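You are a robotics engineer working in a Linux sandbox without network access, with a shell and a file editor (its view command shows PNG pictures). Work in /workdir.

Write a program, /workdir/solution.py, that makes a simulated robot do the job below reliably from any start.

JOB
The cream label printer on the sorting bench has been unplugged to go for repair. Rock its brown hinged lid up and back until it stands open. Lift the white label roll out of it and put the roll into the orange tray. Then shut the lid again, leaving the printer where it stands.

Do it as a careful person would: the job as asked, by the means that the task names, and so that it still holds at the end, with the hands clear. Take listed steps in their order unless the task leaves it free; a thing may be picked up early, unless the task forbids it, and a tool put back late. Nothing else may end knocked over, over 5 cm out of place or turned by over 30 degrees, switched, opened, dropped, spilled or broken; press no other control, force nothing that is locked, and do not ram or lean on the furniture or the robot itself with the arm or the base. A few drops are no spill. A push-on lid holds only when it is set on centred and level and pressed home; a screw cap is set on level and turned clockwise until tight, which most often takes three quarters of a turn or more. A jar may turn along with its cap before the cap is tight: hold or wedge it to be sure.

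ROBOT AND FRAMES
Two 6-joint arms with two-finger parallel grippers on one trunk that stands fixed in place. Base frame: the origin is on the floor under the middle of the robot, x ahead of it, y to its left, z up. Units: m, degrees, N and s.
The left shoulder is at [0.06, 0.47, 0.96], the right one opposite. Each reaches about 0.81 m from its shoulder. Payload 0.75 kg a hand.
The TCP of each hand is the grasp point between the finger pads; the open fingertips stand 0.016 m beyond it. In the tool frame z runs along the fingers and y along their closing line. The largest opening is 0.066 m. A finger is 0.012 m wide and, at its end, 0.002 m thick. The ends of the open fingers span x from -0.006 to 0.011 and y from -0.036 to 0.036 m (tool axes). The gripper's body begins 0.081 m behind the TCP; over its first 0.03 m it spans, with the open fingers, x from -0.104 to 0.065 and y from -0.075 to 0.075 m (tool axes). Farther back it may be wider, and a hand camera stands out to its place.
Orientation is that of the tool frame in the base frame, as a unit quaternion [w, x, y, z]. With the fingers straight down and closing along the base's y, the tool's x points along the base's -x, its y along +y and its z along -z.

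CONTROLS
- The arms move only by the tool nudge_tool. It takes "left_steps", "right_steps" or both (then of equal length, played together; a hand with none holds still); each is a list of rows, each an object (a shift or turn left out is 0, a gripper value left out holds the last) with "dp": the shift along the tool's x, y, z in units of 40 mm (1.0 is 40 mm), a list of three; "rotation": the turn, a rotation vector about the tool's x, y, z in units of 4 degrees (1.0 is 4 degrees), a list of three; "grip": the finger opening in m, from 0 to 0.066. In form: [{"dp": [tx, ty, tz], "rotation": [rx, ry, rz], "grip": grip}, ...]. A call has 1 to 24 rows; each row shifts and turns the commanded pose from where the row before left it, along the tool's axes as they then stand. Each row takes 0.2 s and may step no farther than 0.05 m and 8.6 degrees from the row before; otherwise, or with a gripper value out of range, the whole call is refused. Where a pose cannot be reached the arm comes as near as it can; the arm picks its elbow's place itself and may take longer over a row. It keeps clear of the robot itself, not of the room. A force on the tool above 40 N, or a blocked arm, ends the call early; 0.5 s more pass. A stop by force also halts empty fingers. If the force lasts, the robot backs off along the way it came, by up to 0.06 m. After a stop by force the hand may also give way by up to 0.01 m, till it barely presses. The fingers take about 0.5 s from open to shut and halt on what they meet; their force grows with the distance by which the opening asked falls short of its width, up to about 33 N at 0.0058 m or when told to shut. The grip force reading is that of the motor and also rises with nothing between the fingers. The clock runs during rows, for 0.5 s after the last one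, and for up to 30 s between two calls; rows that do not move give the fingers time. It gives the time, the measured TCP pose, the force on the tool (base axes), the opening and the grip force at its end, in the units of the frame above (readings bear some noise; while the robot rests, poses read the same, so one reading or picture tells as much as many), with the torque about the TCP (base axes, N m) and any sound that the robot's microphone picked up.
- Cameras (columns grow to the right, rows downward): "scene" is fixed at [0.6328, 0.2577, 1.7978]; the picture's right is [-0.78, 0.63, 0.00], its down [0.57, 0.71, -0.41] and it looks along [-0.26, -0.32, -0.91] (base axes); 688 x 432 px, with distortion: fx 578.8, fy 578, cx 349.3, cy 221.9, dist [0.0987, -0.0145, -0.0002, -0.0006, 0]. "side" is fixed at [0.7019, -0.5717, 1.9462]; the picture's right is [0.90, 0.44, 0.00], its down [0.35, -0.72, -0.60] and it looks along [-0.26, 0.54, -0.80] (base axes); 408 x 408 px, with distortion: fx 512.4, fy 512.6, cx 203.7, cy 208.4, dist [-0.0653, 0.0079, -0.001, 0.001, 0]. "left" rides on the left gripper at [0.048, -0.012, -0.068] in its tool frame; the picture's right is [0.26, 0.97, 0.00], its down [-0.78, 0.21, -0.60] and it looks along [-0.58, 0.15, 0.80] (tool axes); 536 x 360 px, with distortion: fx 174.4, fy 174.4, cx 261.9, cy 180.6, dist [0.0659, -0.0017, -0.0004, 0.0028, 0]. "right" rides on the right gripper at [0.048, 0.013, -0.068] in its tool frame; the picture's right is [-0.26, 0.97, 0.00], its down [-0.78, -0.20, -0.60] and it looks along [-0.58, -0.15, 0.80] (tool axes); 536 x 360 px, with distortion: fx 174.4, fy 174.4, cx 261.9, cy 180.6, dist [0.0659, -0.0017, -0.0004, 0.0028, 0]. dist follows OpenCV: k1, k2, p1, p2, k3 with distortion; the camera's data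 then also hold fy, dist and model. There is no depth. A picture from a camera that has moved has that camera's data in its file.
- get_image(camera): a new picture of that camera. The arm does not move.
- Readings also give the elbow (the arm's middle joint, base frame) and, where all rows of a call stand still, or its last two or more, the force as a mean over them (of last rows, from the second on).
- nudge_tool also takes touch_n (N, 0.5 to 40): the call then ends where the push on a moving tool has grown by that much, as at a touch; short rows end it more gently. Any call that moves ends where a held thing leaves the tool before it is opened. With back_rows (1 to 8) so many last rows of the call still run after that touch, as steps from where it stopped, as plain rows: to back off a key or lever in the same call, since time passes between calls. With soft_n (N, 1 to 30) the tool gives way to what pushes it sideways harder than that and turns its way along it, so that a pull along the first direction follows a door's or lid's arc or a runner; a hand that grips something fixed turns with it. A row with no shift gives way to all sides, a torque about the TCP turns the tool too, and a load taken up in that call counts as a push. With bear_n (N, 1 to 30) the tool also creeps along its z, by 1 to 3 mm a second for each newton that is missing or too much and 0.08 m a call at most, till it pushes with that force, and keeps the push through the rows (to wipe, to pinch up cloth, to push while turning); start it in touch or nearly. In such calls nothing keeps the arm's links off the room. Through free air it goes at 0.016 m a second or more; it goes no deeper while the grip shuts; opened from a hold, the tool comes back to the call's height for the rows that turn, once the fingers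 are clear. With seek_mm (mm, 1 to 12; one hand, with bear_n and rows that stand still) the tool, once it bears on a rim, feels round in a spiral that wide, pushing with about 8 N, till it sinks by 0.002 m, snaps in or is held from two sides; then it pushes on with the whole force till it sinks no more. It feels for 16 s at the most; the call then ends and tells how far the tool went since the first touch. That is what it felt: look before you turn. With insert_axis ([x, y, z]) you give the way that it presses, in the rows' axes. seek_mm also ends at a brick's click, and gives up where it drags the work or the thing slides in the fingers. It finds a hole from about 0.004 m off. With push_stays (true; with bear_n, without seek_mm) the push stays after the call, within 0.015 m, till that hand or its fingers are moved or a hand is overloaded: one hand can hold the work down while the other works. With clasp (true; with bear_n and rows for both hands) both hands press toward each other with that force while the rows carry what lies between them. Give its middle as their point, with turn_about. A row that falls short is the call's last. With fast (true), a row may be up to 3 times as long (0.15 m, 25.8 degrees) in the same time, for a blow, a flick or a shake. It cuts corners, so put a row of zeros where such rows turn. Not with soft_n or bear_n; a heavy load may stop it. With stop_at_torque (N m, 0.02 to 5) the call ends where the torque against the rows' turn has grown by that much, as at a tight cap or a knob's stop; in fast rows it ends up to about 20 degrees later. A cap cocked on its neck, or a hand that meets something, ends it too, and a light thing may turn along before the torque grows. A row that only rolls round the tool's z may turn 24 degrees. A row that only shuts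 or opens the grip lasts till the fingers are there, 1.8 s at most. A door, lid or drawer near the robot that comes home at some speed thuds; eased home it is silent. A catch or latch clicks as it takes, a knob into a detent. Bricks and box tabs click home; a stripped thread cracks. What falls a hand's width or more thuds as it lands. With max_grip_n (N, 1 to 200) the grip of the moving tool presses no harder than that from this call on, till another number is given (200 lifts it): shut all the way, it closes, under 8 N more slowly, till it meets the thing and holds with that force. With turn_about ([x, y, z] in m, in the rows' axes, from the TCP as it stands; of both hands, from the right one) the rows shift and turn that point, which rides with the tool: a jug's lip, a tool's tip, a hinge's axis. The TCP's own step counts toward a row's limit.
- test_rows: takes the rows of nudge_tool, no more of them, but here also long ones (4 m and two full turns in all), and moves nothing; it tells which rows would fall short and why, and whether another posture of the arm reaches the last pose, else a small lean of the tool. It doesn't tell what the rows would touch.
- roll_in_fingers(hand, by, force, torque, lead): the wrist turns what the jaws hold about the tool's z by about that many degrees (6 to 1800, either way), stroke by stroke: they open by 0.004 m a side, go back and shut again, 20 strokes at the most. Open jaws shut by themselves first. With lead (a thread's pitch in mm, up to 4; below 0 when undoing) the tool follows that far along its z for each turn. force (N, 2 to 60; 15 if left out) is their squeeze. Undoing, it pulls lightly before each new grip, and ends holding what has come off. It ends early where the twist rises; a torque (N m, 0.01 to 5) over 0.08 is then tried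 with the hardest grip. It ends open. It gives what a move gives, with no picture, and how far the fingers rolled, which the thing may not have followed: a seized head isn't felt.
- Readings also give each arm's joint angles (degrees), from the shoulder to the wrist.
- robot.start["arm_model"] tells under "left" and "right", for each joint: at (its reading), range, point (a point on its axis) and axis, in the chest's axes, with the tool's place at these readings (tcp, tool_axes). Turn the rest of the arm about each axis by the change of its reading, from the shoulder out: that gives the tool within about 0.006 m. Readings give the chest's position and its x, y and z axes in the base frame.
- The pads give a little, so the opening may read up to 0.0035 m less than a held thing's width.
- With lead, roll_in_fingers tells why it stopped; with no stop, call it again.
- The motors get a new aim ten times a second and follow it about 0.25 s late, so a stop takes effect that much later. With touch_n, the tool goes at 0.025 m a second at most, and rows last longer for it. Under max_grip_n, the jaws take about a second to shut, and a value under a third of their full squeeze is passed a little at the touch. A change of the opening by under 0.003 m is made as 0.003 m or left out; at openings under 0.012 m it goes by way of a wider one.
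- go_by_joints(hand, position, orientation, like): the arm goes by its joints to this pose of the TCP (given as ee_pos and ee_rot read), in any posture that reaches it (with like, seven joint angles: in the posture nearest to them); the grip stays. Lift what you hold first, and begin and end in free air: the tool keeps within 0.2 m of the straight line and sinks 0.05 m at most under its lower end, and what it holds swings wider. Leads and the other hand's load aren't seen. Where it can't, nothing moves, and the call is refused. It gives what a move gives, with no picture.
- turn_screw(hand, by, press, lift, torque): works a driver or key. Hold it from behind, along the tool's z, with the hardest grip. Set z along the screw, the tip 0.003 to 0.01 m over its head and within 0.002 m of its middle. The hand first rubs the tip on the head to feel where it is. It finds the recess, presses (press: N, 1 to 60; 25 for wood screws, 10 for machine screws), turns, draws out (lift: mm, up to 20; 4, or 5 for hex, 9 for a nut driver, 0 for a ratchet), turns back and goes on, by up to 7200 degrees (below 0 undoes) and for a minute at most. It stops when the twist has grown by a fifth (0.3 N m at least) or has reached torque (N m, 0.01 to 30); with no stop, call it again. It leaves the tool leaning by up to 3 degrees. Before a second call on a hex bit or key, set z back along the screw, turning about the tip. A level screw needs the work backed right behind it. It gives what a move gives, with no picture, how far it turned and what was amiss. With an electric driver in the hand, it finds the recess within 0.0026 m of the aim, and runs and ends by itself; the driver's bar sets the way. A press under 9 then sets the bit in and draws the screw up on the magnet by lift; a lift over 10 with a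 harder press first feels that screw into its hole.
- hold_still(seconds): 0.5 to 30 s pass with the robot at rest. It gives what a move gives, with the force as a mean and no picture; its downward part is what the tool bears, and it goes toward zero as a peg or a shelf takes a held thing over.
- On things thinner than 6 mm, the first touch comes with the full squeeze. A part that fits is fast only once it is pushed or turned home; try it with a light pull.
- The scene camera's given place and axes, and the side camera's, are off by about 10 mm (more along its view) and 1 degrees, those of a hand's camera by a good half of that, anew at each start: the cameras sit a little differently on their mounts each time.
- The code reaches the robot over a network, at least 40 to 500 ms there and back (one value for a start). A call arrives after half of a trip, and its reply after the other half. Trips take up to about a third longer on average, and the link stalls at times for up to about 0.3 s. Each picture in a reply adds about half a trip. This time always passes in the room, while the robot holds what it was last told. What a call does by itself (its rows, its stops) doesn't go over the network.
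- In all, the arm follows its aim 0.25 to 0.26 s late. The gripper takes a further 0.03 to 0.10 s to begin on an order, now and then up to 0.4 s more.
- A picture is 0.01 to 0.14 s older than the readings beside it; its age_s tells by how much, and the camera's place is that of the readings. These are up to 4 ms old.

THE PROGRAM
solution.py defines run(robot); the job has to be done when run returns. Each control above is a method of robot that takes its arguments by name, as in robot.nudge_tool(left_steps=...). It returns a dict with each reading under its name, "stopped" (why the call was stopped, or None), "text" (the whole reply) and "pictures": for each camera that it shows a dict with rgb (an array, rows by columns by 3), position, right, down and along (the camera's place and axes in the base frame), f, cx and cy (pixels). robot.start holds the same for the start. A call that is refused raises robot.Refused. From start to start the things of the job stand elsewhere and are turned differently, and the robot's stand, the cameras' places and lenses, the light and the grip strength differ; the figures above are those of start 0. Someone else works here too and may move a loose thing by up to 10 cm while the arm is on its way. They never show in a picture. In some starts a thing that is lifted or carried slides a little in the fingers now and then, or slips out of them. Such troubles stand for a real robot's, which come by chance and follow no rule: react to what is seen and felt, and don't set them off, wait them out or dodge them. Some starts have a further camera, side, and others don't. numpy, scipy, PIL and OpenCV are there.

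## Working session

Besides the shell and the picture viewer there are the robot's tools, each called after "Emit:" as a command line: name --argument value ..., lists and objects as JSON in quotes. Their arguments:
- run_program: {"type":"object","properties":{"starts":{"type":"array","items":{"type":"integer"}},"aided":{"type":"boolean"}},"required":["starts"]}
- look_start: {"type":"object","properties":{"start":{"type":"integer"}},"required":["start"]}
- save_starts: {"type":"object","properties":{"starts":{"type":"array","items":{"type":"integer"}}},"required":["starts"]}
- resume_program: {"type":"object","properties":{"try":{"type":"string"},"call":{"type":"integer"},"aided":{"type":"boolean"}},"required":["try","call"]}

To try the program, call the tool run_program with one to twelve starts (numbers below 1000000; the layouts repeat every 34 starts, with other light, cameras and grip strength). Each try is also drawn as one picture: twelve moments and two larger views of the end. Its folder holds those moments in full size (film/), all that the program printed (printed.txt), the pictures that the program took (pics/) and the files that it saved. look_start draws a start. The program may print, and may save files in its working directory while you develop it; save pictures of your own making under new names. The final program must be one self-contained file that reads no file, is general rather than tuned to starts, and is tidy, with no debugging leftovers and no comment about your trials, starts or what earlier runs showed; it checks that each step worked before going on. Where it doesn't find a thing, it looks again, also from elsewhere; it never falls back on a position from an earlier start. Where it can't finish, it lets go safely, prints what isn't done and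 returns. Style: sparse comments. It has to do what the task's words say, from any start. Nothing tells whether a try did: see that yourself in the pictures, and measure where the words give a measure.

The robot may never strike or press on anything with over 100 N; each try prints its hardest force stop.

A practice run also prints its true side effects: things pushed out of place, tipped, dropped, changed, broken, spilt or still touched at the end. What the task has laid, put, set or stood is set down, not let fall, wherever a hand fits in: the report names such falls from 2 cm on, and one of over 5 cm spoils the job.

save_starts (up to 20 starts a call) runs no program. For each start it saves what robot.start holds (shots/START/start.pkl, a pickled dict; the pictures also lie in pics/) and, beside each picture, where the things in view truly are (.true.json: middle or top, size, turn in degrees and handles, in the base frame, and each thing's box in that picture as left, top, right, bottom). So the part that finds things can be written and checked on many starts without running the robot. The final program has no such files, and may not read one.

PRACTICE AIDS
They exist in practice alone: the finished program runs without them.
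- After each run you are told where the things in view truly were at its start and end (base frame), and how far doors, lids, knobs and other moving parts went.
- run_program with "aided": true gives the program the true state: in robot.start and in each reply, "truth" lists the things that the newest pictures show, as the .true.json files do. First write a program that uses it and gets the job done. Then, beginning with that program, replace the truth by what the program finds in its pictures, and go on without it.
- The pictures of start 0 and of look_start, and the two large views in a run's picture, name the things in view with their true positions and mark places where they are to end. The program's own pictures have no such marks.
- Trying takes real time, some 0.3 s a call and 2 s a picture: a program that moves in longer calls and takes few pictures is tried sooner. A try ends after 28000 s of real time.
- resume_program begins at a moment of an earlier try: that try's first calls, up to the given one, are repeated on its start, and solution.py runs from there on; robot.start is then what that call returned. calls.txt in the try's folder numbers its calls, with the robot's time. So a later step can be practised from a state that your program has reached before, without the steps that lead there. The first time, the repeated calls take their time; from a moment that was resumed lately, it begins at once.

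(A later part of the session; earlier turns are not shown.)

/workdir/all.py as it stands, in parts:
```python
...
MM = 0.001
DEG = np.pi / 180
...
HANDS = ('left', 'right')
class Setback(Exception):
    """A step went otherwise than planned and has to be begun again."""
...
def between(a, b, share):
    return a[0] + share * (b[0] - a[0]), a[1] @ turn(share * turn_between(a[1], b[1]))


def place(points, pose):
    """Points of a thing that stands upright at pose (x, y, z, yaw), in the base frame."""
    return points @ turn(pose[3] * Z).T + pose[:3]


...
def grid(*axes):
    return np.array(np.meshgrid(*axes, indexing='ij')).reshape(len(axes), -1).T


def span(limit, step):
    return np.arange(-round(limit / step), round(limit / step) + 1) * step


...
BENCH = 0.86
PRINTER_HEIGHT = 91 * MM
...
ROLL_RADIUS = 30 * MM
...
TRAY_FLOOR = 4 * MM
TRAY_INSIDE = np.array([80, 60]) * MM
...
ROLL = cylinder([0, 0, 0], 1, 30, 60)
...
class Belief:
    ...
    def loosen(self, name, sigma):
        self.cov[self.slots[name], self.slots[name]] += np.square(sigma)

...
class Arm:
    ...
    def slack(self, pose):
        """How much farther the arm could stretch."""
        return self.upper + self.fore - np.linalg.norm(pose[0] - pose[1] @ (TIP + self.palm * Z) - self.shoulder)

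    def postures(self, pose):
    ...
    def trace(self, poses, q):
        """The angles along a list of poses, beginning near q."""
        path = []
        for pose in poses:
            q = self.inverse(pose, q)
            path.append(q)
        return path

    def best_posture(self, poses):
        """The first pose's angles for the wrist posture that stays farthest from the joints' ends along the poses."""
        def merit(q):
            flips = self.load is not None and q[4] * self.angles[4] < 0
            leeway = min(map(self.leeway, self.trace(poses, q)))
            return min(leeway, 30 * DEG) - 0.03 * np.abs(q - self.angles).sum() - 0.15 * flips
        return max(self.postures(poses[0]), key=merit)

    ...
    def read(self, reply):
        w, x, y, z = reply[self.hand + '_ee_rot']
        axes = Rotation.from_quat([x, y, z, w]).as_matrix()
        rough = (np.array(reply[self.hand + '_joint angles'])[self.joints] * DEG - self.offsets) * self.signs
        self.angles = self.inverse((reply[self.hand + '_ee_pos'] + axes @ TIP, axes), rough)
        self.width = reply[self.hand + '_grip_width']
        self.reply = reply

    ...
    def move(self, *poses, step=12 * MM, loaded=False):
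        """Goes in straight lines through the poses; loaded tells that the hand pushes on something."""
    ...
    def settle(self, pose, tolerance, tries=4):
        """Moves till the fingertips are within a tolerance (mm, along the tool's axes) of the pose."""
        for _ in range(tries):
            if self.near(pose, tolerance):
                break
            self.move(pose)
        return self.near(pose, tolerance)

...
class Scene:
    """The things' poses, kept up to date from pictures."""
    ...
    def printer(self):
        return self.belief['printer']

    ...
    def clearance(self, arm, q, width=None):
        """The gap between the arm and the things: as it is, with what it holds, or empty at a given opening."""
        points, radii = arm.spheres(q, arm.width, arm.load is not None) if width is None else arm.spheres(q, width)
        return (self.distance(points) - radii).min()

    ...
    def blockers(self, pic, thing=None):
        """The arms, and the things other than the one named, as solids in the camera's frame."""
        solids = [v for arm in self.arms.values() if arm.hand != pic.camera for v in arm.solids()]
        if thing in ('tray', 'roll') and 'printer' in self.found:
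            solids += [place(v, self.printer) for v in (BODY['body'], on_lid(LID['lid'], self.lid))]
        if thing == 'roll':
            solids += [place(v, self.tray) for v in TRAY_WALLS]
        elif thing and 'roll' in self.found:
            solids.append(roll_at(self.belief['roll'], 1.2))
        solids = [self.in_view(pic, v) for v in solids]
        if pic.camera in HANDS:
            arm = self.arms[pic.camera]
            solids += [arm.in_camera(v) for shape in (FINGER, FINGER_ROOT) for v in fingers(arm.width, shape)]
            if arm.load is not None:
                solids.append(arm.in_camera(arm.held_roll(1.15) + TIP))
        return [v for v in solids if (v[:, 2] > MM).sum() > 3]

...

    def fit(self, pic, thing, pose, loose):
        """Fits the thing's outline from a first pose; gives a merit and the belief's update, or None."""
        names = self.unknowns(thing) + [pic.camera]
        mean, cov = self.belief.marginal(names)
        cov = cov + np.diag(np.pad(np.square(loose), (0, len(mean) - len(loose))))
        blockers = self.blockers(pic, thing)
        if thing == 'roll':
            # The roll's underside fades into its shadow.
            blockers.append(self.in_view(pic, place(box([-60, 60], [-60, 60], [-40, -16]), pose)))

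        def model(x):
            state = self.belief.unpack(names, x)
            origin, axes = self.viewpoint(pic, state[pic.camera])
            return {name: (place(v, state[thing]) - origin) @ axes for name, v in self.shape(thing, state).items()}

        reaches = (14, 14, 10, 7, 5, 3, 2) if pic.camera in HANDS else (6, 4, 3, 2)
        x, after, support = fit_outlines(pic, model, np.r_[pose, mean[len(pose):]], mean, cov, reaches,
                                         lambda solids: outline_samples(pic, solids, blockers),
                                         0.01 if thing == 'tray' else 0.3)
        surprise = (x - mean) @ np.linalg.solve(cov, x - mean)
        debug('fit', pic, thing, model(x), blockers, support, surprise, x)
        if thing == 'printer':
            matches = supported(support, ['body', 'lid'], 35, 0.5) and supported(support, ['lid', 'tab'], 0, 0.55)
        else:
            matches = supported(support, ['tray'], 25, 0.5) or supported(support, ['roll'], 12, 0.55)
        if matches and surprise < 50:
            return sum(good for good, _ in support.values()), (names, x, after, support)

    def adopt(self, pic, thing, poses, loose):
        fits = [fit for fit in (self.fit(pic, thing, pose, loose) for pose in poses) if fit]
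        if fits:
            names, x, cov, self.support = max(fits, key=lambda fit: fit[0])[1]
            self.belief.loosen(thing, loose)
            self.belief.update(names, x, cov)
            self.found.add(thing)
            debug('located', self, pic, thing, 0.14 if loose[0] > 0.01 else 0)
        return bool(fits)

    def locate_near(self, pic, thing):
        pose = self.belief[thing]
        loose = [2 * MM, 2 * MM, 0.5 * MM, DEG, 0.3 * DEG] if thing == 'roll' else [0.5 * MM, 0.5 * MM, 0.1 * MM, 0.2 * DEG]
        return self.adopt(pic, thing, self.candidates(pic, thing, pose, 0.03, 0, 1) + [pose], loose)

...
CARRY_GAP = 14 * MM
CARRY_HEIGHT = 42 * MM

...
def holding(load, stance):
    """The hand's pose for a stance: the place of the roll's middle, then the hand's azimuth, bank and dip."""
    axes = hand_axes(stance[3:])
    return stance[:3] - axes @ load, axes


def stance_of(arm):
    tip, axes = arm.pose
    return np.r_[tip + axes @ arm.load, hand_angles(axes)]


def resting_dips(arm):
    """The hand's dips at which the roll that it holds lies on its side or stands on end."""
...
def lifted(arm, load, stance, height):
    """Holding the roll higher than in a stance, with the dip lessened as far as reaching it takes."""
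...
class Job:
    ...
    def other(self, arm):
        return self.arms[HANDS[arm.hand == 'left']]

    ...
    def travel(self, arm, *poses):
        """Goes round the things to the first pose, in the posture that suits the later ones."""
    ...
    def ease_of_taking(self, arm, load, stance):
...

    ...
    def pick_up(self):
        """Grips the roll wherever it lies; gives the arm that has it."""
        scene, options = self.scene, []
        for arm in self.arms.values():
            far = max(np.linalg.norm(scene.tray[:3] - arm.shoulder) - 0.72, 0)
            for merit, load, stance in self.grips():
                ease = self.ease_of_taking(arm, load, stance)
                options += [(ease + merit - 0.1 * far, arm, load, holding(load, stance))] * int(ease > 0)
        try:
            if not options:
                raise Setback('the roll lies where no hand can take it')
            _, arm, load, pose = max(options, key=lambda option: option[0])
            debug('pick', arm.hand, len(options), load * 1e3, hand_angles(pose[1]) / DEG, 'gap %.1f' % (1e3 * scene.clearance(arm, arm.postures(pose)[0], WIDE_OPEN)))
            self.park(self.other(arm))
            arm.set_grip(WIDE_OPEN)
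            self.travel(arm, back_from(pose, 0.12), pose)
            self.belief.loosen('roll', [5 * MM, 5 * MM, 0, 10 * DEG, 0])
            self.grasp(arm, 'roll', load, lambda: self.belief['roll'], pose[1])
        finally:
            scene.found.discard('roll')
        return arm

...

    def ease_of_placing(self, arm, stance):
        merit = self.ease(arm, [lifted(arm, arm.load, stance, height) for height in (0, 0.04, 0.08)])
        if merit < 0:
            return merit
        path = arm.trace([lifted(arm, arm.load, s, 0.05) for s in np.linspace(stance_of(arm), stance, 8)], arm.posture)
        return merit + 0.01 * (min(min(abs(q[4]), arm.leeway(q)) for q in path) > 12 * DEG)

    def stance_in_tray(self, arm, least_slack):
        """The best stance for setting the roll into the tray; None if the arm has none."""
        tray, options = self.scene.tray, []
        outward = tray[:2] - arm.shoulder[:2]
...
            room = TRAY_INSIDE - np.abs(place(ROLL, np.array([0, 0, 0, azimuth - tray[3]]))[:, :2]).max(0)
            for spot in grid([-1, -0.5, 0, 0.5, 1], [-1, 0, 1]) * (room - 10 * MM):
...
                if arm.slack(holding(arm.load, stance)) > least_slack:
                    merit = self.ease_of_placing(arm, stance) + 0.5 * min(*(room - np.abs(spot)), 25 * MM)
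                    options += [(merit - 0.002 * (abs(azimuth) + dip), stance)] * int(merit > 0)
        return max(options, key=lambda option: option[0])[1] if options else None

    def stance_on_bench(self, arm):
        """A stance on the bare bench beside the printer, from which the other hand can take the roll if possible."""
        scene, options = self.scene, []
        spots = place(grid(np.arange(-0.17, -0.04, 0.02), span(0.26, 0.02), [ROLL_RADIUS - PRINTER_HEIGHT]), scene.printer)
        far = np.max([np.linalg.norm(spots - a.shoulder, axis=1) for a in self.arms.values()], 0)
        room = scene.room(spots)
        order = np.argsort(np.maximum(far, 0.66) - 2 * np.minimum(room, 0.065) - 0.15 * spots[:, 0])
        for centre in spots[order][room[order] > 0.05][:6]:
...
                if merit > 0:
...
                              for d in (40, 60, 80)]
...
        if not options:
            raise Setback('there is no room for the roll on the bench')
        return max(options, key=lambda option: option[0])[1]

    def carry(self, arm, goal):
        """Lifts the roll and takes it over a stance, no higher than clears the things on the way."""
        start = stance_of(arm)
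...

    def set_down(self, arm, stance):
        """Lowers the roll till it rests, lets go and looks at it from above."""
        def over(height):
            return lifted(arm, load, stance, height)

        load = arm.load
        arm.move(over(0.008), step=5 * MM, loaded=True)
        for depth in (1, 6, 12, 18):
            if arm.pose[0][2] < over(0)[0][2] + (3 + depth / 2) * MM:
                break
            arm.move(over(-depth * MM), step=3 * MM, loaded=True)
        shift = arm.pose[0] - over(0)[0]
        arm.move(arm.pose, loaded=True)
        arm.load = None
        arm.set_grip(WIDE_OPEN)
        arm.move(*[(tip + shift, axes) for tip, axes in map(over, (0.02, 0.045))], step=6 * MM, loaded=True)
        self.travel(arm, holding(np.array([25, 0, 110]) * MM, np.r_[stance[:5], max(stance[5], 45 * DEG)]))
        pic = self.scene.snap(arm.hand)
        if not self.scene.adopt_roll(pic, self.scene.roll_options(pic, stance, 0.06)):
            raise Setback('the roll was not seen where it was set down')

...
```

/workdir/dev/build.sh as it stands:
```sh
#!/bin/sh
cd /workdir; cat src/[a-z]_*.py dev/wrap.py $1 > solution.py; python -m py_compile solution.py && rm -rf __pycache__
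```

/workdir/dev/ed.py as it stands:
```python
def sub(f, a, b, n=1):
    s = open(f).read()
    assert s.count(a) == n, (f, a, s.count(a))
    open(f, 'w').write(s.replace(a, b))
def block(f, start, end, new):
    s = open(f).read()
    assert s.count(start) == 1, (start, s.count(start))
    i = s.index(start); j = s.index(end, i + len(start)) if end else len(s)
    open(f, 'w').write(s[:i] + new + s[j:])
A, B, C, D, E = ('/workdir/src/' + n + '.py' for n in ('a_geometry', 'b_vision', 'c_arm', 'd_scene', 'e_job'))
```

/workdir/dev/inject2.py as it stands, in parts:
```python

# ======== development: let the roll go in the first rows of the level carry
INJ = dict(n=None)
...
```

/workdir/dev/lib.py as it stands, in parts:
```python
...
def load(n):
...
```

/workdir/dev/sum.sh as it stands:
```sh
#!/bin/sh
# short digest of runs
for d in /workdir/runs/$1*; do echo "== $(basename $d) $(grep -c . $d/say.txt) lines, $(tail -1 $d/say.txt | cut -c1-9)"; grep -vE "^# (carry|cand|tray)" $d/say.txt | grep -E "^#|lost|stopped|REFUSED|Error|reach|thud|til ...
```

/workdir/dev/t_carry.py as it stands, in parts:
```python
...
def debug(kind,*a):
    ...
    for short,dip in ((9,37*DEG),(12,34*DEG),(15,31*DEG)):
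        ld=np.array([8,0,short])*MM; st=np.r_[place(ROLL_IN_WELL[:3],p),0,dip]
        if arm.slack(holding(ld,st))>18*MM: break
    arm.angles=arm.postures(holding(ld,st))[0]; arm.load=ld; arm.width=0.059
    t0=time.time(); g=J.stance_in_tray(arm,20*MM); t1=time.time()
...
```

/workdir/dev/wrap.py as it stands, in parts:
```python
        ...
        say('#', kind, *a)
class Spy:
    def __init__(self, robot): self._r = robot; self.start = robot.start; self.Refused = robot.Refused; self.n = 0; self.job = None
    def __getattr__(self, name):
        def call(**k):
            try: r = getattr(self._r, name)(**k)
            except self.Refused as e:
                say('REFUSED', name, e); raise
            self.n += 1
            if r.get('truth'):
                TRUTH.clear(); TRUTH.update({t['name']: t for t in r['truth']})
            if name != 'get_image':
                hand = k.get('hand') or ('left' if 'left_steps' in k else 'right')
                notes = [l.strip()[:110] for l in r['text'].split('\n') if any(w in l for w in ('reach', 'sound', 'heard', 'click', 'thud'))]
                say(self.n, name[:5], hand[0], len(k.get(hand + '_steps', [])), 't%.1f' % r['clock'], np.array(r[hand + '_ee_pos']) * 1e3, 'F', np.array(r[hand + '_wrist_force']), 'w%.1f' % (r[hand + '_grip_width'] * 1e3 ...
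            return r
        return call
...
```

Emit:
run_program --starts '[128,202,204,211]' --aided true

```text
start 128: the program ran to its end; ended at 162 s after 106 calls; force stops 0; side effects: none; picture: runs/019_start128/film.png
truly, at the start (base frame, m): printer lid middle [0.562, 0.02, 0.981], turned to -0.0 degrees (shut 0.0, open 95.0); lost property tray middle [0.508, 0.275, 0.875], turned 93.0 degrees; printer switch middle [0.483, 0.065, 0.954], turned to -0.0 degrees (shut 0.0, open 18.0); print button middle [0.484, -0.025, 0.954], slid to -0.0 (shut 0.0, open 0.004); label dial middle [0.462, 0.053, 0.901], turned to 0.0 degrees (shut 0.0, open 180.0); label printer middle [0.508, 0.02, 0.905], turned -90.0 degrees
truly, at the end (base frame, m): printer lid middle [0.562, 0.02, 0.981], turned to -0.0 degrees (shut 0.0, open 95.0); label roll middle [0.508, 0.273, 0.893], turned -83.0 degrees; lost property tray middle [0.508, 0.275, 0.875], turned 93.0 degrees
truly, parts that move: printer lid turns from 0 (shut) to 95 (open) degrees: -0 at the start, -0 to 95 on the way, -0 at the end; printer switch turns from 0 (shut) to 18 (open) degrees: -0 at the start, -0 to -0 on the way, -0 at the end; print button slides from 0 (shut) to 4 (open) mm: -0 at the start, -0 to -0 on the way, -0 at the end; label dial turns from 0 (shut) to 180 (open) degrees: 0 at the start, 0 to 0 on the way, 0 at the end; peg jaw turns from 0 (shut) to 14 (open) degrees: -0 at the start, -0 to -0 on the way, -0 at the end; peg jaw turns from 0 (shut) to 14 (open) degrees: -0 at the start, -0 to -0 on the way, -0 at the end; tester button slides from 0 (shut) to 4 (open) mm: -0 at the start, -0 to -0 on the way, -0 at the end; peg jaw turns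 from 0 (shut) to 14 (open) degrees: -0 at the start, -0 to -0 on the way, -0 at the end

start 202: the program ran to its end; ended at 181 s after 125 calls; force stops 0; side effects: none; picture: runs/019_start202/film.png
truly, at the start (base frame, m): printer lid middle [0.562, -0.03, 0.981], turned to -0.0 degrees (shut 0.0, open 95.0); lost property tray middle [0.463, 0.176, 0.875], turned 23.0 degrees; print button middle [0.484, -0.075, 0.954], slid to -0.0 (shut 0.0, open 0.004); printer switch middle [0.483, 0.015, 0.954], turned to -0.0 degrees (shut 0.0, open 18.0); label dial middle [0.462, 0.003, 0.901], turned to 0.0 degrees (shut 0.0, open 180.0); label printer middle [0.508, -0.03, 0.905], turned -90.0 degrees
truly, at the end (base frame, m): printer lid middle [0.563, -0.03, 0.981], turned to -0.0 degrees (shut 0.0, open 95.0); label roll middle [0.442, 0.17, 0.894], turned -47.0 degrees; lost property tray middle [0.463, 0.176, 0.875], turned 23.0 degrees
truly, parts that move: printer lid turns from 0 (shut) to 95 (open) degrees: -0 at the start, -0 to 94.9 on the way, -0 at the end; print button slides from 0 (shut) to 4 (open) mm: -0 at the start, -0 to -0 on the way, -0 at the end; printer switch turns from 0 (shut) to 18 (open) degrees: -0 at the start, -0 to -0 on the way, -0 at the end; label dial turns from 0 (shut) to 180 (open) degrees: 0 at the start, 0 to 0 on the way, 0 at the end; peg jaw turns from 0 (shut) to 14 (open) degrees: -0 at the start, -0 to -0 on the way, -0 at the end; peg jaw turns from 0 (shut) to 14 (open) degrees: -0 at the start, -0 to -0 on the way, -0 at the end; peg jaw turns from 0 (shut) to 14 (open) degrees: -0 at the start, -0 to -0 on the way, -0 at the end; peg jaw turns from 0 (shut) to 14 (open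) degrees: -0 at the start, -0 to -0 on the way, -0 at the end

start 204: the program ran to its end; ended at 161 s after 105 calls; force stops 0; side effects: none; picture: runs/019_start204/film.png
truly, at the start (base frame, m): printer lid middle [0.562, -0.08, 0.981], turned to -0.0 degrees (shut 0.0, open 95.0); lost property tray middle [0.529, 0.181, 0.875], turned 169.0 degrees; print button middle [0.484, -0.125, 0.954], slid to -0.0 (shut 0.0, open 0.004); printer switch middle [0.483, -0.035, 0.954], turned to -0.0 degrees (shut 0.0, open 18.0); label dial middle [0.462, -0.047, 0.901], turned to 0.0 degrees (shut 0.0, open 180.0); label printer middle [0.508, -0.08, 0.905], turned -90.0 degrees
truly, at the end (base frame, m): printer lid middle [0.562, -0.08, 0.981], turned to -0.0 degrees (shut 0.0, open 95.0); label roll middle [0.504, 0.182, 0.894], turned -37.0 degrees; lost property tray middle [0.529, 0.181, 0.875], turned 169.0 degrees
truly, parts that move: printer lid turns from 0 (shut) to 95 (open) degrees: -0 at the start, -0 to 95 on the way, -0 at the end; print button slides from 0 (shut) to 4 (open) mm: -0 at the start, -0 to -0 on the way, -0 at the end; printer switch turns from 0 (shut) to 18 (open) degrees: -0 at the start, -0 to -0 on the way, -0 at the end; label dial turns from 0 (shut) to 180 (open) degrees: 0 at the start, 0 to 0 on the way, 0 at the end; peg jaw turns from 0 (shut) to 14 (open) degrees: -0 at the start, -0 to -0 on the way, -0 at the end; peg jaw turns from 0 (shut) to 14 (open) degrees: -0 at the start, -0 to -0 on the way, -0 at the end; peg jaw turns from 0 (shut) to 14 (open) degrees: -0 at the start, -0 to -0 on the way, -0 at the end; peg jaw turns from 0 (shut) to 14 (open) degrees: -0 at the start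, -0 to -0 on the way, -0 at the end

start 211: the program ran to its end; ended at 341 s after 206 calls; force stops 0; side effects: none; picture: runs/019_start211/film.png
truly, at the start (base frame, m): printer lid middle [0.562, -0.03, 0.981], turned to -0.0 degrees (shut 0.0, open 95.0); lost property tray middle [0.538, 0.174, 0.875], turned 66.0 degrees; print button middle [0.484, -0.075, 0.954], slid to -0.0 (shut 0.0, open 0.004); printer switch middle [0.483, 0.015, 0.954], turned to -0.0 degrees (shut 0.0, open 18.0); label dial middle [0.462, 0.003, 0.901], turned to 0.0 degrees (shut 0.0, open 180.0); label printer middle [0.508, -0.03, 0.905], turned -90.0 degrees
truly, at the end (base frame, m): printer lid middle [0.562, -0.03, 0.981], turned to -0.0 degrees (shut 0.0, open 95.0); label roll middle [0.539, 0.169, 0.893], turned 75.0 degrees; lost property tray middle [0.538, 0.174, 0.875], turned 66.0 degrees
truly, parts that move: printer lid turns from 0 (shut) to 95 (open) degrees: -0 at the start, -0 to 95 on the way, -0 at the end; print button slides from 0 (shut) to 4 (open) mm: -0 at the start, -0 to -0 on the way, -0 at the end; printer switch turns from 0 (shut) to 18 (open) degrees: -0 at the start, -0 to -0 on the way, -0 at the end; label dial turns from 0 (shut) to 180 (open) degrees: 0 at the start, 0 to 0 on the way, 0 at the end; peg jaw turns from 0 (shut) to 14 (open) degrees: -0 at the start, -0 to -0 on the way, -0 at the end; peg jaw turns from 0 (shut) to 14 (open) degrees: -0 at the start, -0 to -0 on the way, -0 at the end; peg jaw turns from 0 (shut) to 14 (open) degrees: -0 at the start, -0 to -0 on the way, -0 at the end; peg jaw turns from 0 (shut) to 14 (open) degrees: -0 at the start, -0 to -0 on the way, -0 at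 the end
```

```bash
cd /workdir && sh dev/sum.sh 019 170 40; for s in 128 202 204 211; do grep -A12 INJECT runs/019_start$s/say.txt | grep -o "roll \[.*" | tail -1; done
```

```text
== 019_start128 169 lines, cpu 35.78
# INJECT 2 of 25
# setback the roll is not in the fingers
# pick left 14 [0. 0. 7.] [-0.3 -0. 40. ] gap 31.1
== 019_start202 189 lines, cpu 37.19
# INJECT 1 of 28
# setback the roll is not in the fingers
# pick right 13 [ 9.4 0. 18.2] [ 0.7 35.9 50. ] gap 3.3
== 019_start204 147 lines, cpu 30.26
# INJECT 1 of 24
42 nudge r 3 t65.8 [ 536.8 -101.1 1186. ] F [-14. -15.7 -8.1] w66.0 g0 heard: thud 
# setback the roll is not in the fingers
# pick right 36 [0. 0. 7.] [-0.5 -0. 50. ] gap 33.3
== 019_start211 375 lines, cpu 58.60
# bench [374.5 90.2 888.7] [90. 0. 40.]
# INJECT 1 of 35
# setback the roll is not in the fingers
# pick right 9 [ 4.8 0. 20.2] [-0.7 38.7 70. ] gap 2.7
 lost 33 right roll [564.9 -30. 959.3 -0.7 38.7] r33/86 s1 [-29.8 -62.6 81.2] T:94.9 [545. -30. 951.] tray [538. 174.] roll [565. -29. 961.]
# setback lost sight of the roll
# pick right 9 [ 4.8 0. 20.2] [-0.7 38.7 70. ] gap 2.8
 lost 45 right roll [563.8 -29.6 959.6 359.3 38.7] r34/85 s1 [-29.4 -64.3 80.8] T:94.9 [545. -30. 951.] tray [538. 174.] roll [565. -29. 961.]
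# setback lost sight of the roll
# pick right 11 [ 7. 0. 19.2] [-1. 38.6 60. ] gap 2.1
# bench [372.6 90.2 889. ] [90. 0. 40.]
# pick left 108 [0. 0. 7.] [-90.4 0. 50. ] gap 22.4
 lost 70 left tray [535.8 172.6 859.2 65.3] t73/164 s0 [ 1.7 6.1 75. ] T:95.0 [545. -30. 951.] tray [538. 174.] roll [535. 176. 935.]
roll [579.  82. 980.]
roll [567. -31. 961.]
roll [ 524. -104.  981.]
roll [565. -29. 961.]
```

```bash
cd /workdir && grep -B7 -A3 INJECT runs/019_start204/say.txt | cut -c1-220; grep -B6 -A1 "lost 33" runs/019_start211/say.txt | cut -c1-200;  python dev/show.py 019_start211 32,33,45,70 2
```

```text
  loca 20 scene tray  [531.4 179.2 859.9 -10.1]   t101/109 s0   T:95.0 [545. -80. 951.] tray [529. 181.] roll [570. -80. 950.]
  loca 21 side tray  [531.4 179.2 859.8 -10.1]   t72/74 s0   T:95.0 [545. -80. 951.] tray [529. 181.] roll [570. -80. 950.]
# tray [494.5 170.6 893.8] [69.  0. 25.]
# carry [105.8 105.8 105.8 105.8 105.8 105.8 105.8  96.8  72.8  69.8  72.8  66.8  45.8  45.8  45.8  45.8] -54.04520620208371 10.208393227424859 0.02038516972278548
38 nudge r 6 t60.0 [ 561.2  -90.  1004.8] F [  0.9   0.3 -10.1] w59.2 g33  
39 nudge r 2 t61.2 [ 561.3  -87.  1011. ] F [ 8.8 10.5 -4.9] w59.2 g33  
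40 nudge r 9 t63.7 [ 497.3 -128.8 1167.9] F [ 1.9  1.2 -8.4] w59.2 g33  
# INJECT 1 of 24
41 nudge r 1 t64.5 [ 511.1 -121.7 1174.5] F [-13.3 -15.5 -10.4] w59.2 g33  
42 nudge r 3 t65.8 [ 536.8 -101.1 1186. ] F [-14.  -15.7  -8.1] w66.0 g0  heard: thud 
43 nudge r 3 t67.5 [ 537.2 -100.6 1186.9] F [-13.2 -16.3 -10. ] w0.0 g26  
# cand 32 [565.  -29.8 959.4] [-0.6 38.7] 65 69 shared 18 [ 21.2  -3.7 -14.3] merit 0.84
# cand 32 [563.9 -29.9 959.9] [358.3  38.5] 64 69 shared 20 [ 21.2  -3.7 -14.4] merit 0.81
  loca 32 right roll  [564.9 -30.  959.3  -0.7  38.7]   r65/69 s0 [-41.3 -35.6 159.7]  T:94.9 [545. -30. 951.] tray [538. 174.] roll [565. -29. 961.]
# pick right 9 [ 4.8  0.  20.2] [-0.7 38.7 70. ] gap 2.7
71 go_by r 0 t121.0 [ 519.6 -118.9 1078.4] F [19.1 13.1  5.9] w66.0 g0  
72 nudge r 4 t122.5 [ 529.6  -97.3 1053.3] F [-16.  -11.2  -5.5] w66.0 g0  
  lost 33 right roll  [564.9 -30.  959.3  -0.7  38.7]   r33/86 s1 [-29.8 -62.6  81.2]  T:94.9 [545. -30. 951.] tray [538. 174.] roll [565. -29. 961.]
# setback lost sight of the roll
```

View /workdir/pics/a.jpg

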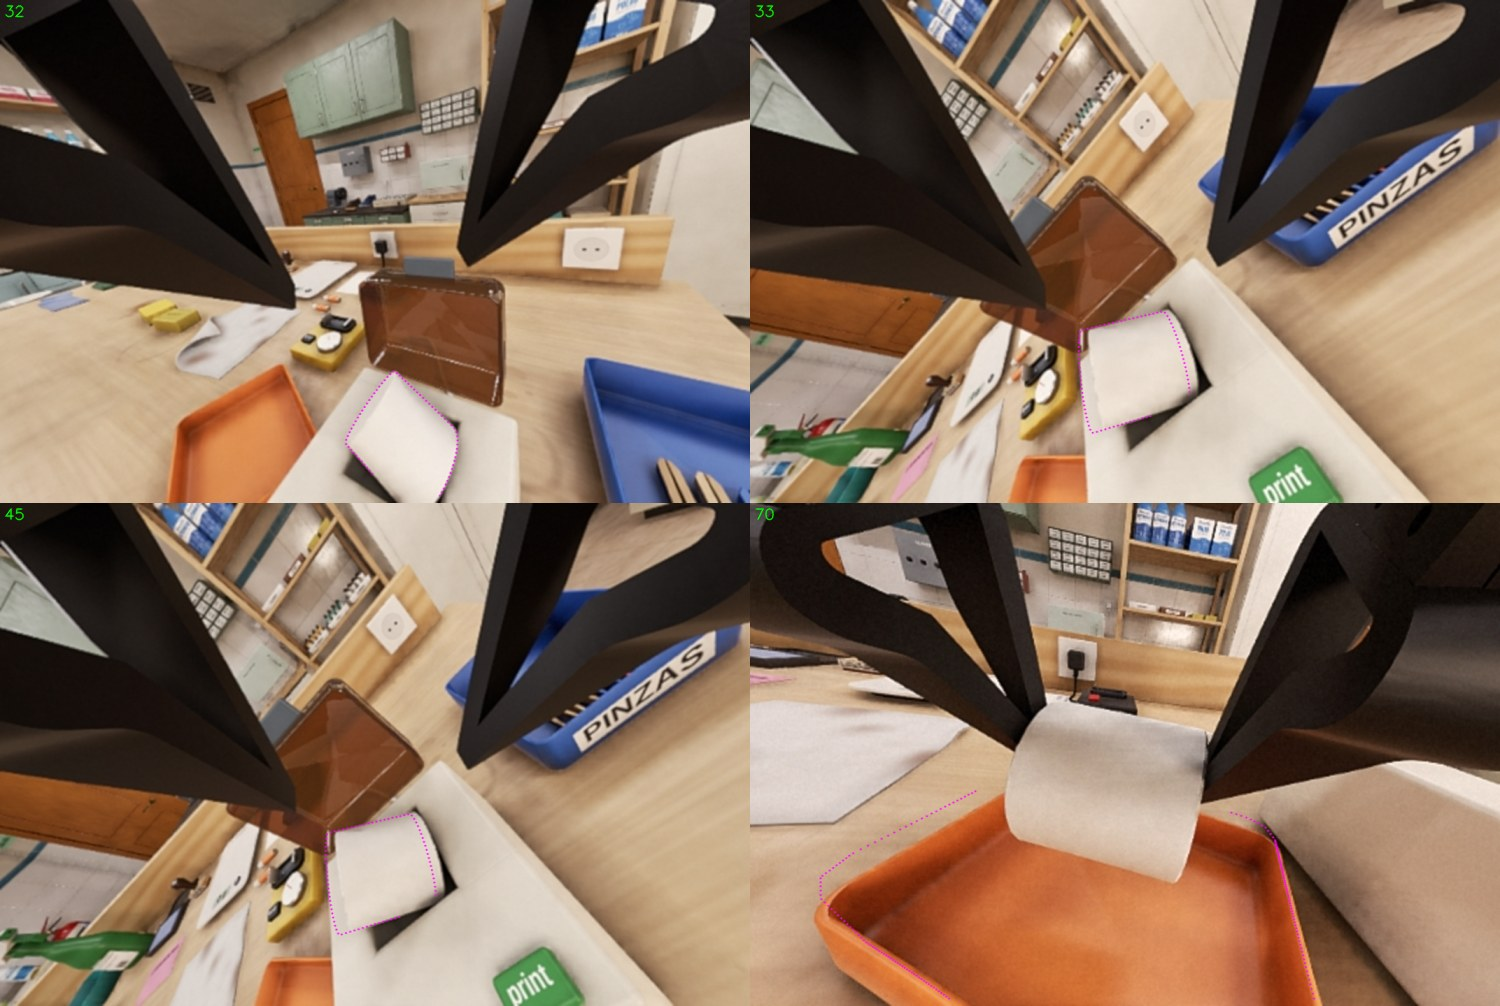

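```bash
cd /workdir && sed -i 's/st=np.r_\[place(ROLL_IN_WELL\[:3\],p),0,dip\]/st=np.r_[place(ROLL_IN_WELL[:3],p),0,0,dip]/; s/arm.angles=arm.postures(holding(ld,st))\[0\]/arm.angles=arm.best_posture([holding(ld,st)])/' dev/t_carry.py && python dev/t_carry.py 2>&1 | sed 's/  */ /g' | paste -sd' ' | sed 's/ \([0-9]* \(left\|right\) \)/\n\1/g' | sed 's/carry \[[^]]*\]//' | cut -c1-150; python -c "
exec(open('/workdir/dev/lib.py').read())
S=Scene(load(0))
for a in S.arms.values(): print(a.limits/DEG, a.upper,a.fore,a.palm)"
```

```text
0 right [30.2 10.2] [54.2 0. 25. ] slack 22 gap 13 t 0.0   lee 14 jump 7 slack 20
1 right [0. 0.] [40.7 0. 25. ] slack 55 gap 19 t 0.4   lee 23 jump 2 slack 50
2 right BENCH [425. 90. 890.] [90. 0. 40.] 0.7094337940216064   lee 21 jump 7 slack 21
3 right [27.7 7.7] [38.5 0. 25. ] slack 55 gap 14 t 0.3   lee 23 jump 2 slack 50
4 right [15. 0.] [46.6 0. 40. ] slack 58 gap 20 t 0.8   lee 28 jump 2 slack 50
5 left [-17.2 0. ] [23.1 0. 40. ] slack 264 gap 20 t 2.1   lee 24 jump 5 slack 23
6 left [-17.3 0. ] [-27.5 0. 60. ] slack 200 gap 24 t 2.0   lee 24 jump 5 slack 23
7 right BENCH [375. 90. 890.] [90. 0. 40.] 0.9118103981018066   lee 25 jump 7 slack 24
8 right [-27.6 7.6] [39.9 0. 25. ] slack 30 gap 14 t 0.1   lee 16 jump 3 slack 25
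9 left [-18.3 -0. ] [43. 0. 40.] slack 238 gap 20 t 2.0   lee 24 jump 4 slack 23
10 right [-18.4 -0. ] [74.5 0. 32. ] slack 48 gap 18 t 0.4   lee 23 jump 8 slack 41
11 left [-19.7 -0. ] [ 8.9 0. 40. ] slack 285 gap 20 t 2.1   lee 24 jump 5 slack 23
12 right BENCH [395. 40. 890.] [75. 0. 50.] 0.6977684497833252   lee 36 jump 5 slack 61
13 right [-16.5 -0. ] [44.6 0. 25. ] slack 22 gap 14 t 0.1   lee 14 jump 3 slack 21
14 right [15.1 -0. ] [45.4 0. 40. ] slack 59 gap 20 t 0.8   lee 28 jump 2 slack 51
15 right [-27.8 -7.8] [41.7 0. 25. ] slack 58 gap 13 t 0.3   lee 24 jump 3 slack 24
16 right [19.4 0. ] [34.5 0. 32. ] slack 65 gap 18 t 0.5   lee 27 jump 3 slack 59
17 left [0. 0.] [-9.5 0. 25. ] slack 367 gap 19 t 2.1   lee 24 jump 7 slack 23
18 left [-17.3 -0. ] [-5.3 0. 60. ] slack 235 gap 21 t 2.1   lee 24 jump 5 slack 23
19 right [-34.8 0. ] [47.1 0. 25. ] slack 30 gap 15 t 0.1   lee 16 jump 3 slack 25
20 left [0. 0.] [13.9 0. 32. ] slack 273 gap 23 t 2.0   lee 24 jump 6 slack 23
21 right [-17.2 -0. ] [37.8 0. 40. ] slack 82 gap 20 t 1.0   lee 33 jump 2 slack 61
22 left [-17.5 0. ] [ 4.3 0. 32. ] slack 290 gap 23 t 2.0   lee 24 jump 6 slack 23
23 left [-18. 0.] [-7.8 0. 60. ] slack 246 gap 23 t 2.0   lee 24 jump 5 slack 23
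24 right [-15.3 0. ] [72.7 0. 40. ] slack 62 gap 20 t 0.8   lee 29 jump 6 slack 53
25 left [-18.2 -0. ] [ 7.5 0. 40. ] slack 223 gap 20 t 2.0   lee 24 jump 5 slack 23
26 left [0. 0.] [ 6.5 0. 32. ] slack 258 gap 23 t 1.9   lee 24 jump 6 slack 23
27 left [-17.1 -0. ] [ 6.5 0. 32. ] slack 210 gap 21 t 2.0   lee 24 jump 5 slack 23
28 right [-18.6 -0. ] [41.6 0. 25. ] slack 53 gap 18 t 0.3   lee 22 jump 2 slack 48
29 left [-16.8 0. ] [-10.8 0. 50. ] slack 174 gap 23 t 2.0   lee 24 jump 5 slack 23
30 left [0. 0.] [ 9.3 0. 32. ] slack 307 gap 23 t 2.0   lee 24 jump 6 slack 23
31 right [-19. -0.] [42.1 0. 40. ] slack 71 gap 21 t 1.0   lee 31 jump 3 slack 62
32 right [-15.8 -0. ] [43.1 0. 25. ] slack 44 gap 14 t 0.2   lee 20 jump 3 slack 24
33 left [-18. 0.] [28.7 0. 40. ] slack 208 gap 20 t 2.0   lee 24 jump 4 slack 23
[[-175.   -92.8   -9.2 -175.  -105.  -175. ]
 [ 175.    81.2  166.8  175.   126.   175. ]] 0.3058479360728138 0.3000136830212915 0.19971492182608688
[[-175.   -92.8   -9.2 -175.  -105.  -175. ]
 [ 175.    81.2  166.8  175.   126.   175. ]] 0.3058423450080123 0.2999725820804295 0.19971206773753056
```

```bash
cd /workdir && python - <<'E'
exec(open('/workdir/dev/ed.py').read())
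sub(C, '''    def best_posture(self, poses):''', '''    def can_follow(self, poses):
        """Whether the arm gets through poses that lie close together without a joint's end or a flip of the wrist."""
        path = self.trace(poses, self.posture)
        return min(map(self.leeway, path)) > 4 * DEG and np.abs(np.diff(path, axis=0)).max() < 12 * DEG

    def best_posture(self, poses):''')
block(E, "    def ease_of_placing(self", "    def set_down", '''    def ease_of_placing(self, arm, stance):
        return self.ease(arm, [lifted(arm, arm.load, stance, height) for height in (0, 0.04, 0.08)])

    def way_to(self, arm, goal):
        """Poses that take the roll from over its place to over a stance, no higher than clears the things between."""
        start = stance_of(arm)
        count = int(np.linalg.norm((goal - start) * [1, 1, 0, 0.15, 0.15, 0.15]) / (11 * MM)) + 2
        way = np.linspace(start, goal, count)
        levels = np.full(count, goal[2] + CARRY_HEIGHT)

        def pose(k):
            return lifted(arm, arm.load, way[k], levels[k] - way[k, 2])

        for k in range(count):
            for _ in range(20):
                lack = CARRY_GAP - self.scene.clearance(arm, arm.postures(pose(k))[0])
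                if lack < MM:
                    break
                levels[k] += max(lack, 3 * MM)
        levels = (levels - 12 * MM * np.abs(np.arange(count) - np.arange(count)[:, None])).max(1)
        return [pose(k) for k in range(count)]

    def best_stance(self, arm, options):
        """Of (merit, stance) options, the best to which the roll can be carried directly, or else the best."""
        stances = [stance for _, stance in sorted(options, key=lambda option: -option[0])]
        return next((stance for stance in stances[:25] if arm.can_follow(self.way_to(arm, stance))), stances[0])

    def stance_in_tray(self, arm, least_slack):
        """The best stance for setting the roll into the tray; None if the arm has none."""
        tray, options = self.scene.tray, []
        outward = tray[:2] - arm.shoulder[:2]
        for azimuth, dip in grid(np.arctan2(outward[1], outward[0]) + span(60 * DEG, 15 * DEG), resting_dips(arm)):
            room = TRAY_INSIDE - np.abs(place(ROLL, np.array([0, 0, 0, azimuth - tray[3]]))[:, :2]).max(0)
            spots = []
            for spot in grid([-1, -0.5, 0, 0.5, 1], [-1, 0, 1]) * (room - 10 * MM):
                stance = np.r_[place(np.r_[spot, TRAY_FLOOR + ROLL_RADIUS], tray), azimuth, 0, dip]
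                ease = arm.slack(holding(arm.load, stance)) > least_slack and self.ease_of_placing(arm, stance)
                if ease > 0:
                    spots.append((ease + 0.5 * min(*(room - np.abs(spot)), 25 * MM) - 0.002 * (abs(azimuth) + dip), stance))
            options += sorted(spots, key=lambda option: -option[0])[:1]
        return self.best_stance(arm, options) if options else None

    def stance_on_bench(self, arm):
        """A stance on the bare bench beside the printer, from which the other hand can take the roll if possible."""
        scene, options = self.scene, []
        spots = place(grid(np.arange(-0.17, -0.04, 0.02), span(0.26, 0.02), [ROLL_RADIUS - PRINTER_HEIGHT]), scene.printer)
        far = np.max([np.linalg.norm(spots - a.shoulder, axis=1) for a in self.arms.values()], 0)
        room = scene.room(spots)
        order = np.argsort(np.maximum(far, 0.66) - 2 * np.minimum(room, 0.065) - 0.15 * spots[:, 0])
        for centre in spots[order][room[order] > 0.05][:6]:
            for azimuth, dip in grid(-arm.side * np.arange(30, 106, 15) * DEG, resting_dips(arm)[-3:]):
                merit = self.ease_of_placing(arm, np.r_[centre, azimuth, 0, dip])
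                if merit > 0:
                    taking = [self.ease_of_taking(self.other(arm), 7 * MM * Z, np.r_[centre, azimuth + np.pi, 0, d * DEG])
                              for d in (40, 60, 80)]
                    options.append((merit + max(taking) + 0.01 * abs(np.sin(azimuth)), np.r_[centre, azimuth, 0, dip]))
        if not options:
            raise Setback('there is no room for the roll on the bench')
        return self.best_stance(arm, options)

    def carry(self, arm, goal):
        poses = self.way_to(arm, goal)
        debug('carry', np.array([(t + a @ arm.load)[2] - BENCH - 0.03 for t, a in poses[::2]]) * 1e3, min(map(arm.leeway, arm.trace(poses, arm.posture))) / DEG, np.abs(np.diff(arm.trace(poses, arm.posture), axis=0)).max() / DEG, min(map(arm.slack, poses)))
        direct = arm.can_follow(poses)
        arm.move(poses[0], step=8 * MM)
        arm.settle(poses[0], 6, 2)
        if not direct:
            self.travel(arm, poses[-1], holding(arm.load, goal))
        elif not arm.move(*poses[1:], step=20 * MM):
            raise Setback('the arm was stopped while it carried the roll')

''')
sub(E, "CARRY_HEIGHT = 42 * MM", "CARRY_HEIGHT = 40 * MM")
E
cat > dev/tc.sh <<'E'
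python /workdir/dev/t_carry.py $* 2>&1 | sed 's/  */ /g' | paste -sd' ' | sed 's/ \([0-9]* \(left\|right\) \)/\n\1/g' | sed 's/carry \[\([0-9]*\)[^]]*\]/\1/' | cut -c1-150
E
sh dev/tc.sh
```

```text
0 right [30.2 10.2] [54.2 0. 25. ] slack 22 gap 13 t 0.1  106 lee 13 jump 7 slack 20
1 right [0. 0.] [40.7 0. 25. ] slack 55 gap 19 t 0.4  106 lee 23 jump 2 slack 50
2 right BENCH [425. 90. 890.] [90. 0. 40.] 0.6703550815582275  105 lee 21 jump 8 slack 21
3 right [27.7 7.7] [38.5 0. 25. ] slack 55 gap 14 t 0.2  106 lee 23 jump 2 slack 50
4 right [15. 0.] [46.6 0. 40. ] slack 58 gap 20 t 0.6  106 lee 28 jump 2 slack 50
5 left [-17.2 0. ] [23.1 0. 40. ] slack 264 gap 20 t 1.4  106 lee 24 jump 5 slack 23
6 left [-17.3 0. ] [-27.5 0. 60. ] slack 200 gap 24 t 1.4  106 lee 24 jump 5 slack 23
7 right BENCH [375. 90. 890.] [90. 0. 40.] 0.8905575275421143  105 lee 25 jump 7 slack 24
8 right [-27.6 7.6] [39.9 0. 25. ] slack 30 gap 14 t 0.1  106 lee 16 jump 3 slack 25
9 left [-18.3 -0. ] [43. 0. 40.] slack 238 gap 20 t 1.6  106 lee 24 jump 4 slack 23
10 right [-18.4 -0. ] [74.5 0. 32. ] slack 48 gap 18 t 0.4  106 lee 23 jump 8 slack 42
11 left [-19.7 -0. ] [ 8.9 0. 40. ] slack 285 gap 20 t 1.4  106 lee 24 jump 5 slack 23
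12 right BENCH [395. 40. 890.] [75. 0. 50.] 0.6700811386108398  105 lee 36 jump 5 slack 61
13 right [-16.5 -0. ] [44.6 0. 25. ] slack 22 gap 14 t 0.1  106 lee 14 jump 3 slack 21
14 right [15.1 -0. ] [45.4 0. 40. ] slack 59 gap 20 t 0.6  106 lee 28 jump 2 slack 52
15 right [-27.8 -7.8] [41.7 0. 25. ] slack 58 gap 13 t 0.3  106 lee 24 jump 3 slack 24
16 right [19.4 0. ] [34.5 0. 32. ] slack 65 gap 18 t 0.4  106 lee 27 jump 3 slack 59
17 left [0. 0.] [-9.5 0. 25. ] slack 367 gap 19 t 1.5  106 lee 24 jump 7 slack 23
18 left [-17.3 -0. ] [-5.3 0. 60. ] slack 235 gap 21 t 1.5  106 lee 24 jump 5 slack 23
19 right [-34.8 0. ] [47.1 0. 25. ] slack 30 gap 15 t 0.1  106 lee 16 jump 3 slack 26
20 left [0. 0.] [13.9 0. 32. ] slack 273 gap 23 t 1.5  106 lee 24 jump 6 slack 23
21 right [-17.2 -0. ] [37.8 0. 40. ] slack 82 gap 20 t 0.7  106 lee 33 jump 2 slack 61
22 left [-17.5 0. ] [ 4.3 0. 32. ] slack 290 gap 23 t 1.5  106 lee 24 jump 6 slack 23
23 left [-18. 0.] [-7.8 0. 60. ] slack 246 gap 23 t 1.4  106 lee 24 jump 5 slack 23
24 right [-15.3 0. ] [72.7 0. 40. ] slack 62 gap 20 t 0.6  106 lee 29 jump 6 slack 54
25 left [-18.2 -0. ] [ 7.5 0. 40. ] slack 223 gap 20 t 1.4  106 lee 24 jump 5 slack 23
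26 left [0. 0.] [ 6.5 0. 32. ] slack 258 gap 23 t 1.5  106 lee 24 jump 6 slack 23
27 left [-17.1 -0. ] [ 6.5 0. 32. ] slack 210 gap 21 t 1.5  106 lee 24 jump 5 slack 23
28 right [-18.6 -0. ] [41.6 0. 25. ] slack 53 gap 18 t 0.3  106 lee 22 jump 2 slack 48
29 left [-16.8 0. ] [-10.8 0. 50. ] slack 174 gap 23 t 1.5  106 lee 24 jump 5 slack 23
30 left [0. 0.] [ 9.3 0. 32. ] slack 307 gap 23 t 1.5  106 lee 24 jump 6 slack 23
31 right [-19. -0.] [42.1 0. 40. ] slack 71 gap 21 t 0.8  106 lee 31 jump 3 slack 63
32 right [-15.8 -0. ] [43.1 0. 25. ] slack 44 gap 14 t 0.2  106 lee 20 jump 3 slack 24
33 left [-18. 0.] [28.7 0. 40. ] slack 208 gap 20 t 1.5  106 lee 24 jump 4 slack 23
```

```bash
cd /workdir && python - <<'E'
exec(open('/workdir/dev/ed.py').read())
sub(D, '''    def fit(self, pic, thing, pose, loose):
        """Fits the thing's outline from a first pose; gives a merit and the belief's update, or None."""''', '''    def fit(self, pic, thing, pose, loose, wide=True):
        """Fits the thing's outline from a first pose; gives a merit and the belief's update, or None."""''')
sub(D, "(14, 14, 10, 7, 5, 3, 2) if pic.camera in HANDS else", "(14, 14, 10, 7, 5, 3, 2) if wide and pic.camera in HANDS else")
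sub(D, '''        fits = [fit for fit in (self.fit(pic, thing, pose, loose) for pose in poses) if fit]
''', '''        fits = [self.fit(pic, thing, pose, loose) for pose in poses]
        fits = list(filter(None, fits + [thing == 'roll' and self.fit(pic, thing, poses[-1], loose, wide=False)]))
''')
sub(D, '''        if thing == 'roll':
            return self.locate_near(pic, thing) or debug''', '''        if thing == 'roll':
            if pose[2] > self.printer[2] - 10 * MM:
                self.locate_near(pic, 'printer')
            return self.locate_near(pic, thing) or debug''')
sub(E, "            self.belief.loosen('roll', [5 * MM, 5 * MM, 0, 10 * DEG, 0])\n", "            self.belief.loosen('roll', [3 * MM, 3 * MM, 0, 5 * DEG, 0])\n")
sub('/workdir/dev/wrap.py', "class Spy:", '''_locate = Scene.locate
def locate(self, pic, thing):
    debug('state', self, pic, thing, None)
    return _locate(self, pic, thing)
Scene.locate = locate
class Spy:''')
E
sh dev/build.sh dev/inject2.py
```

```text
(no output)
```

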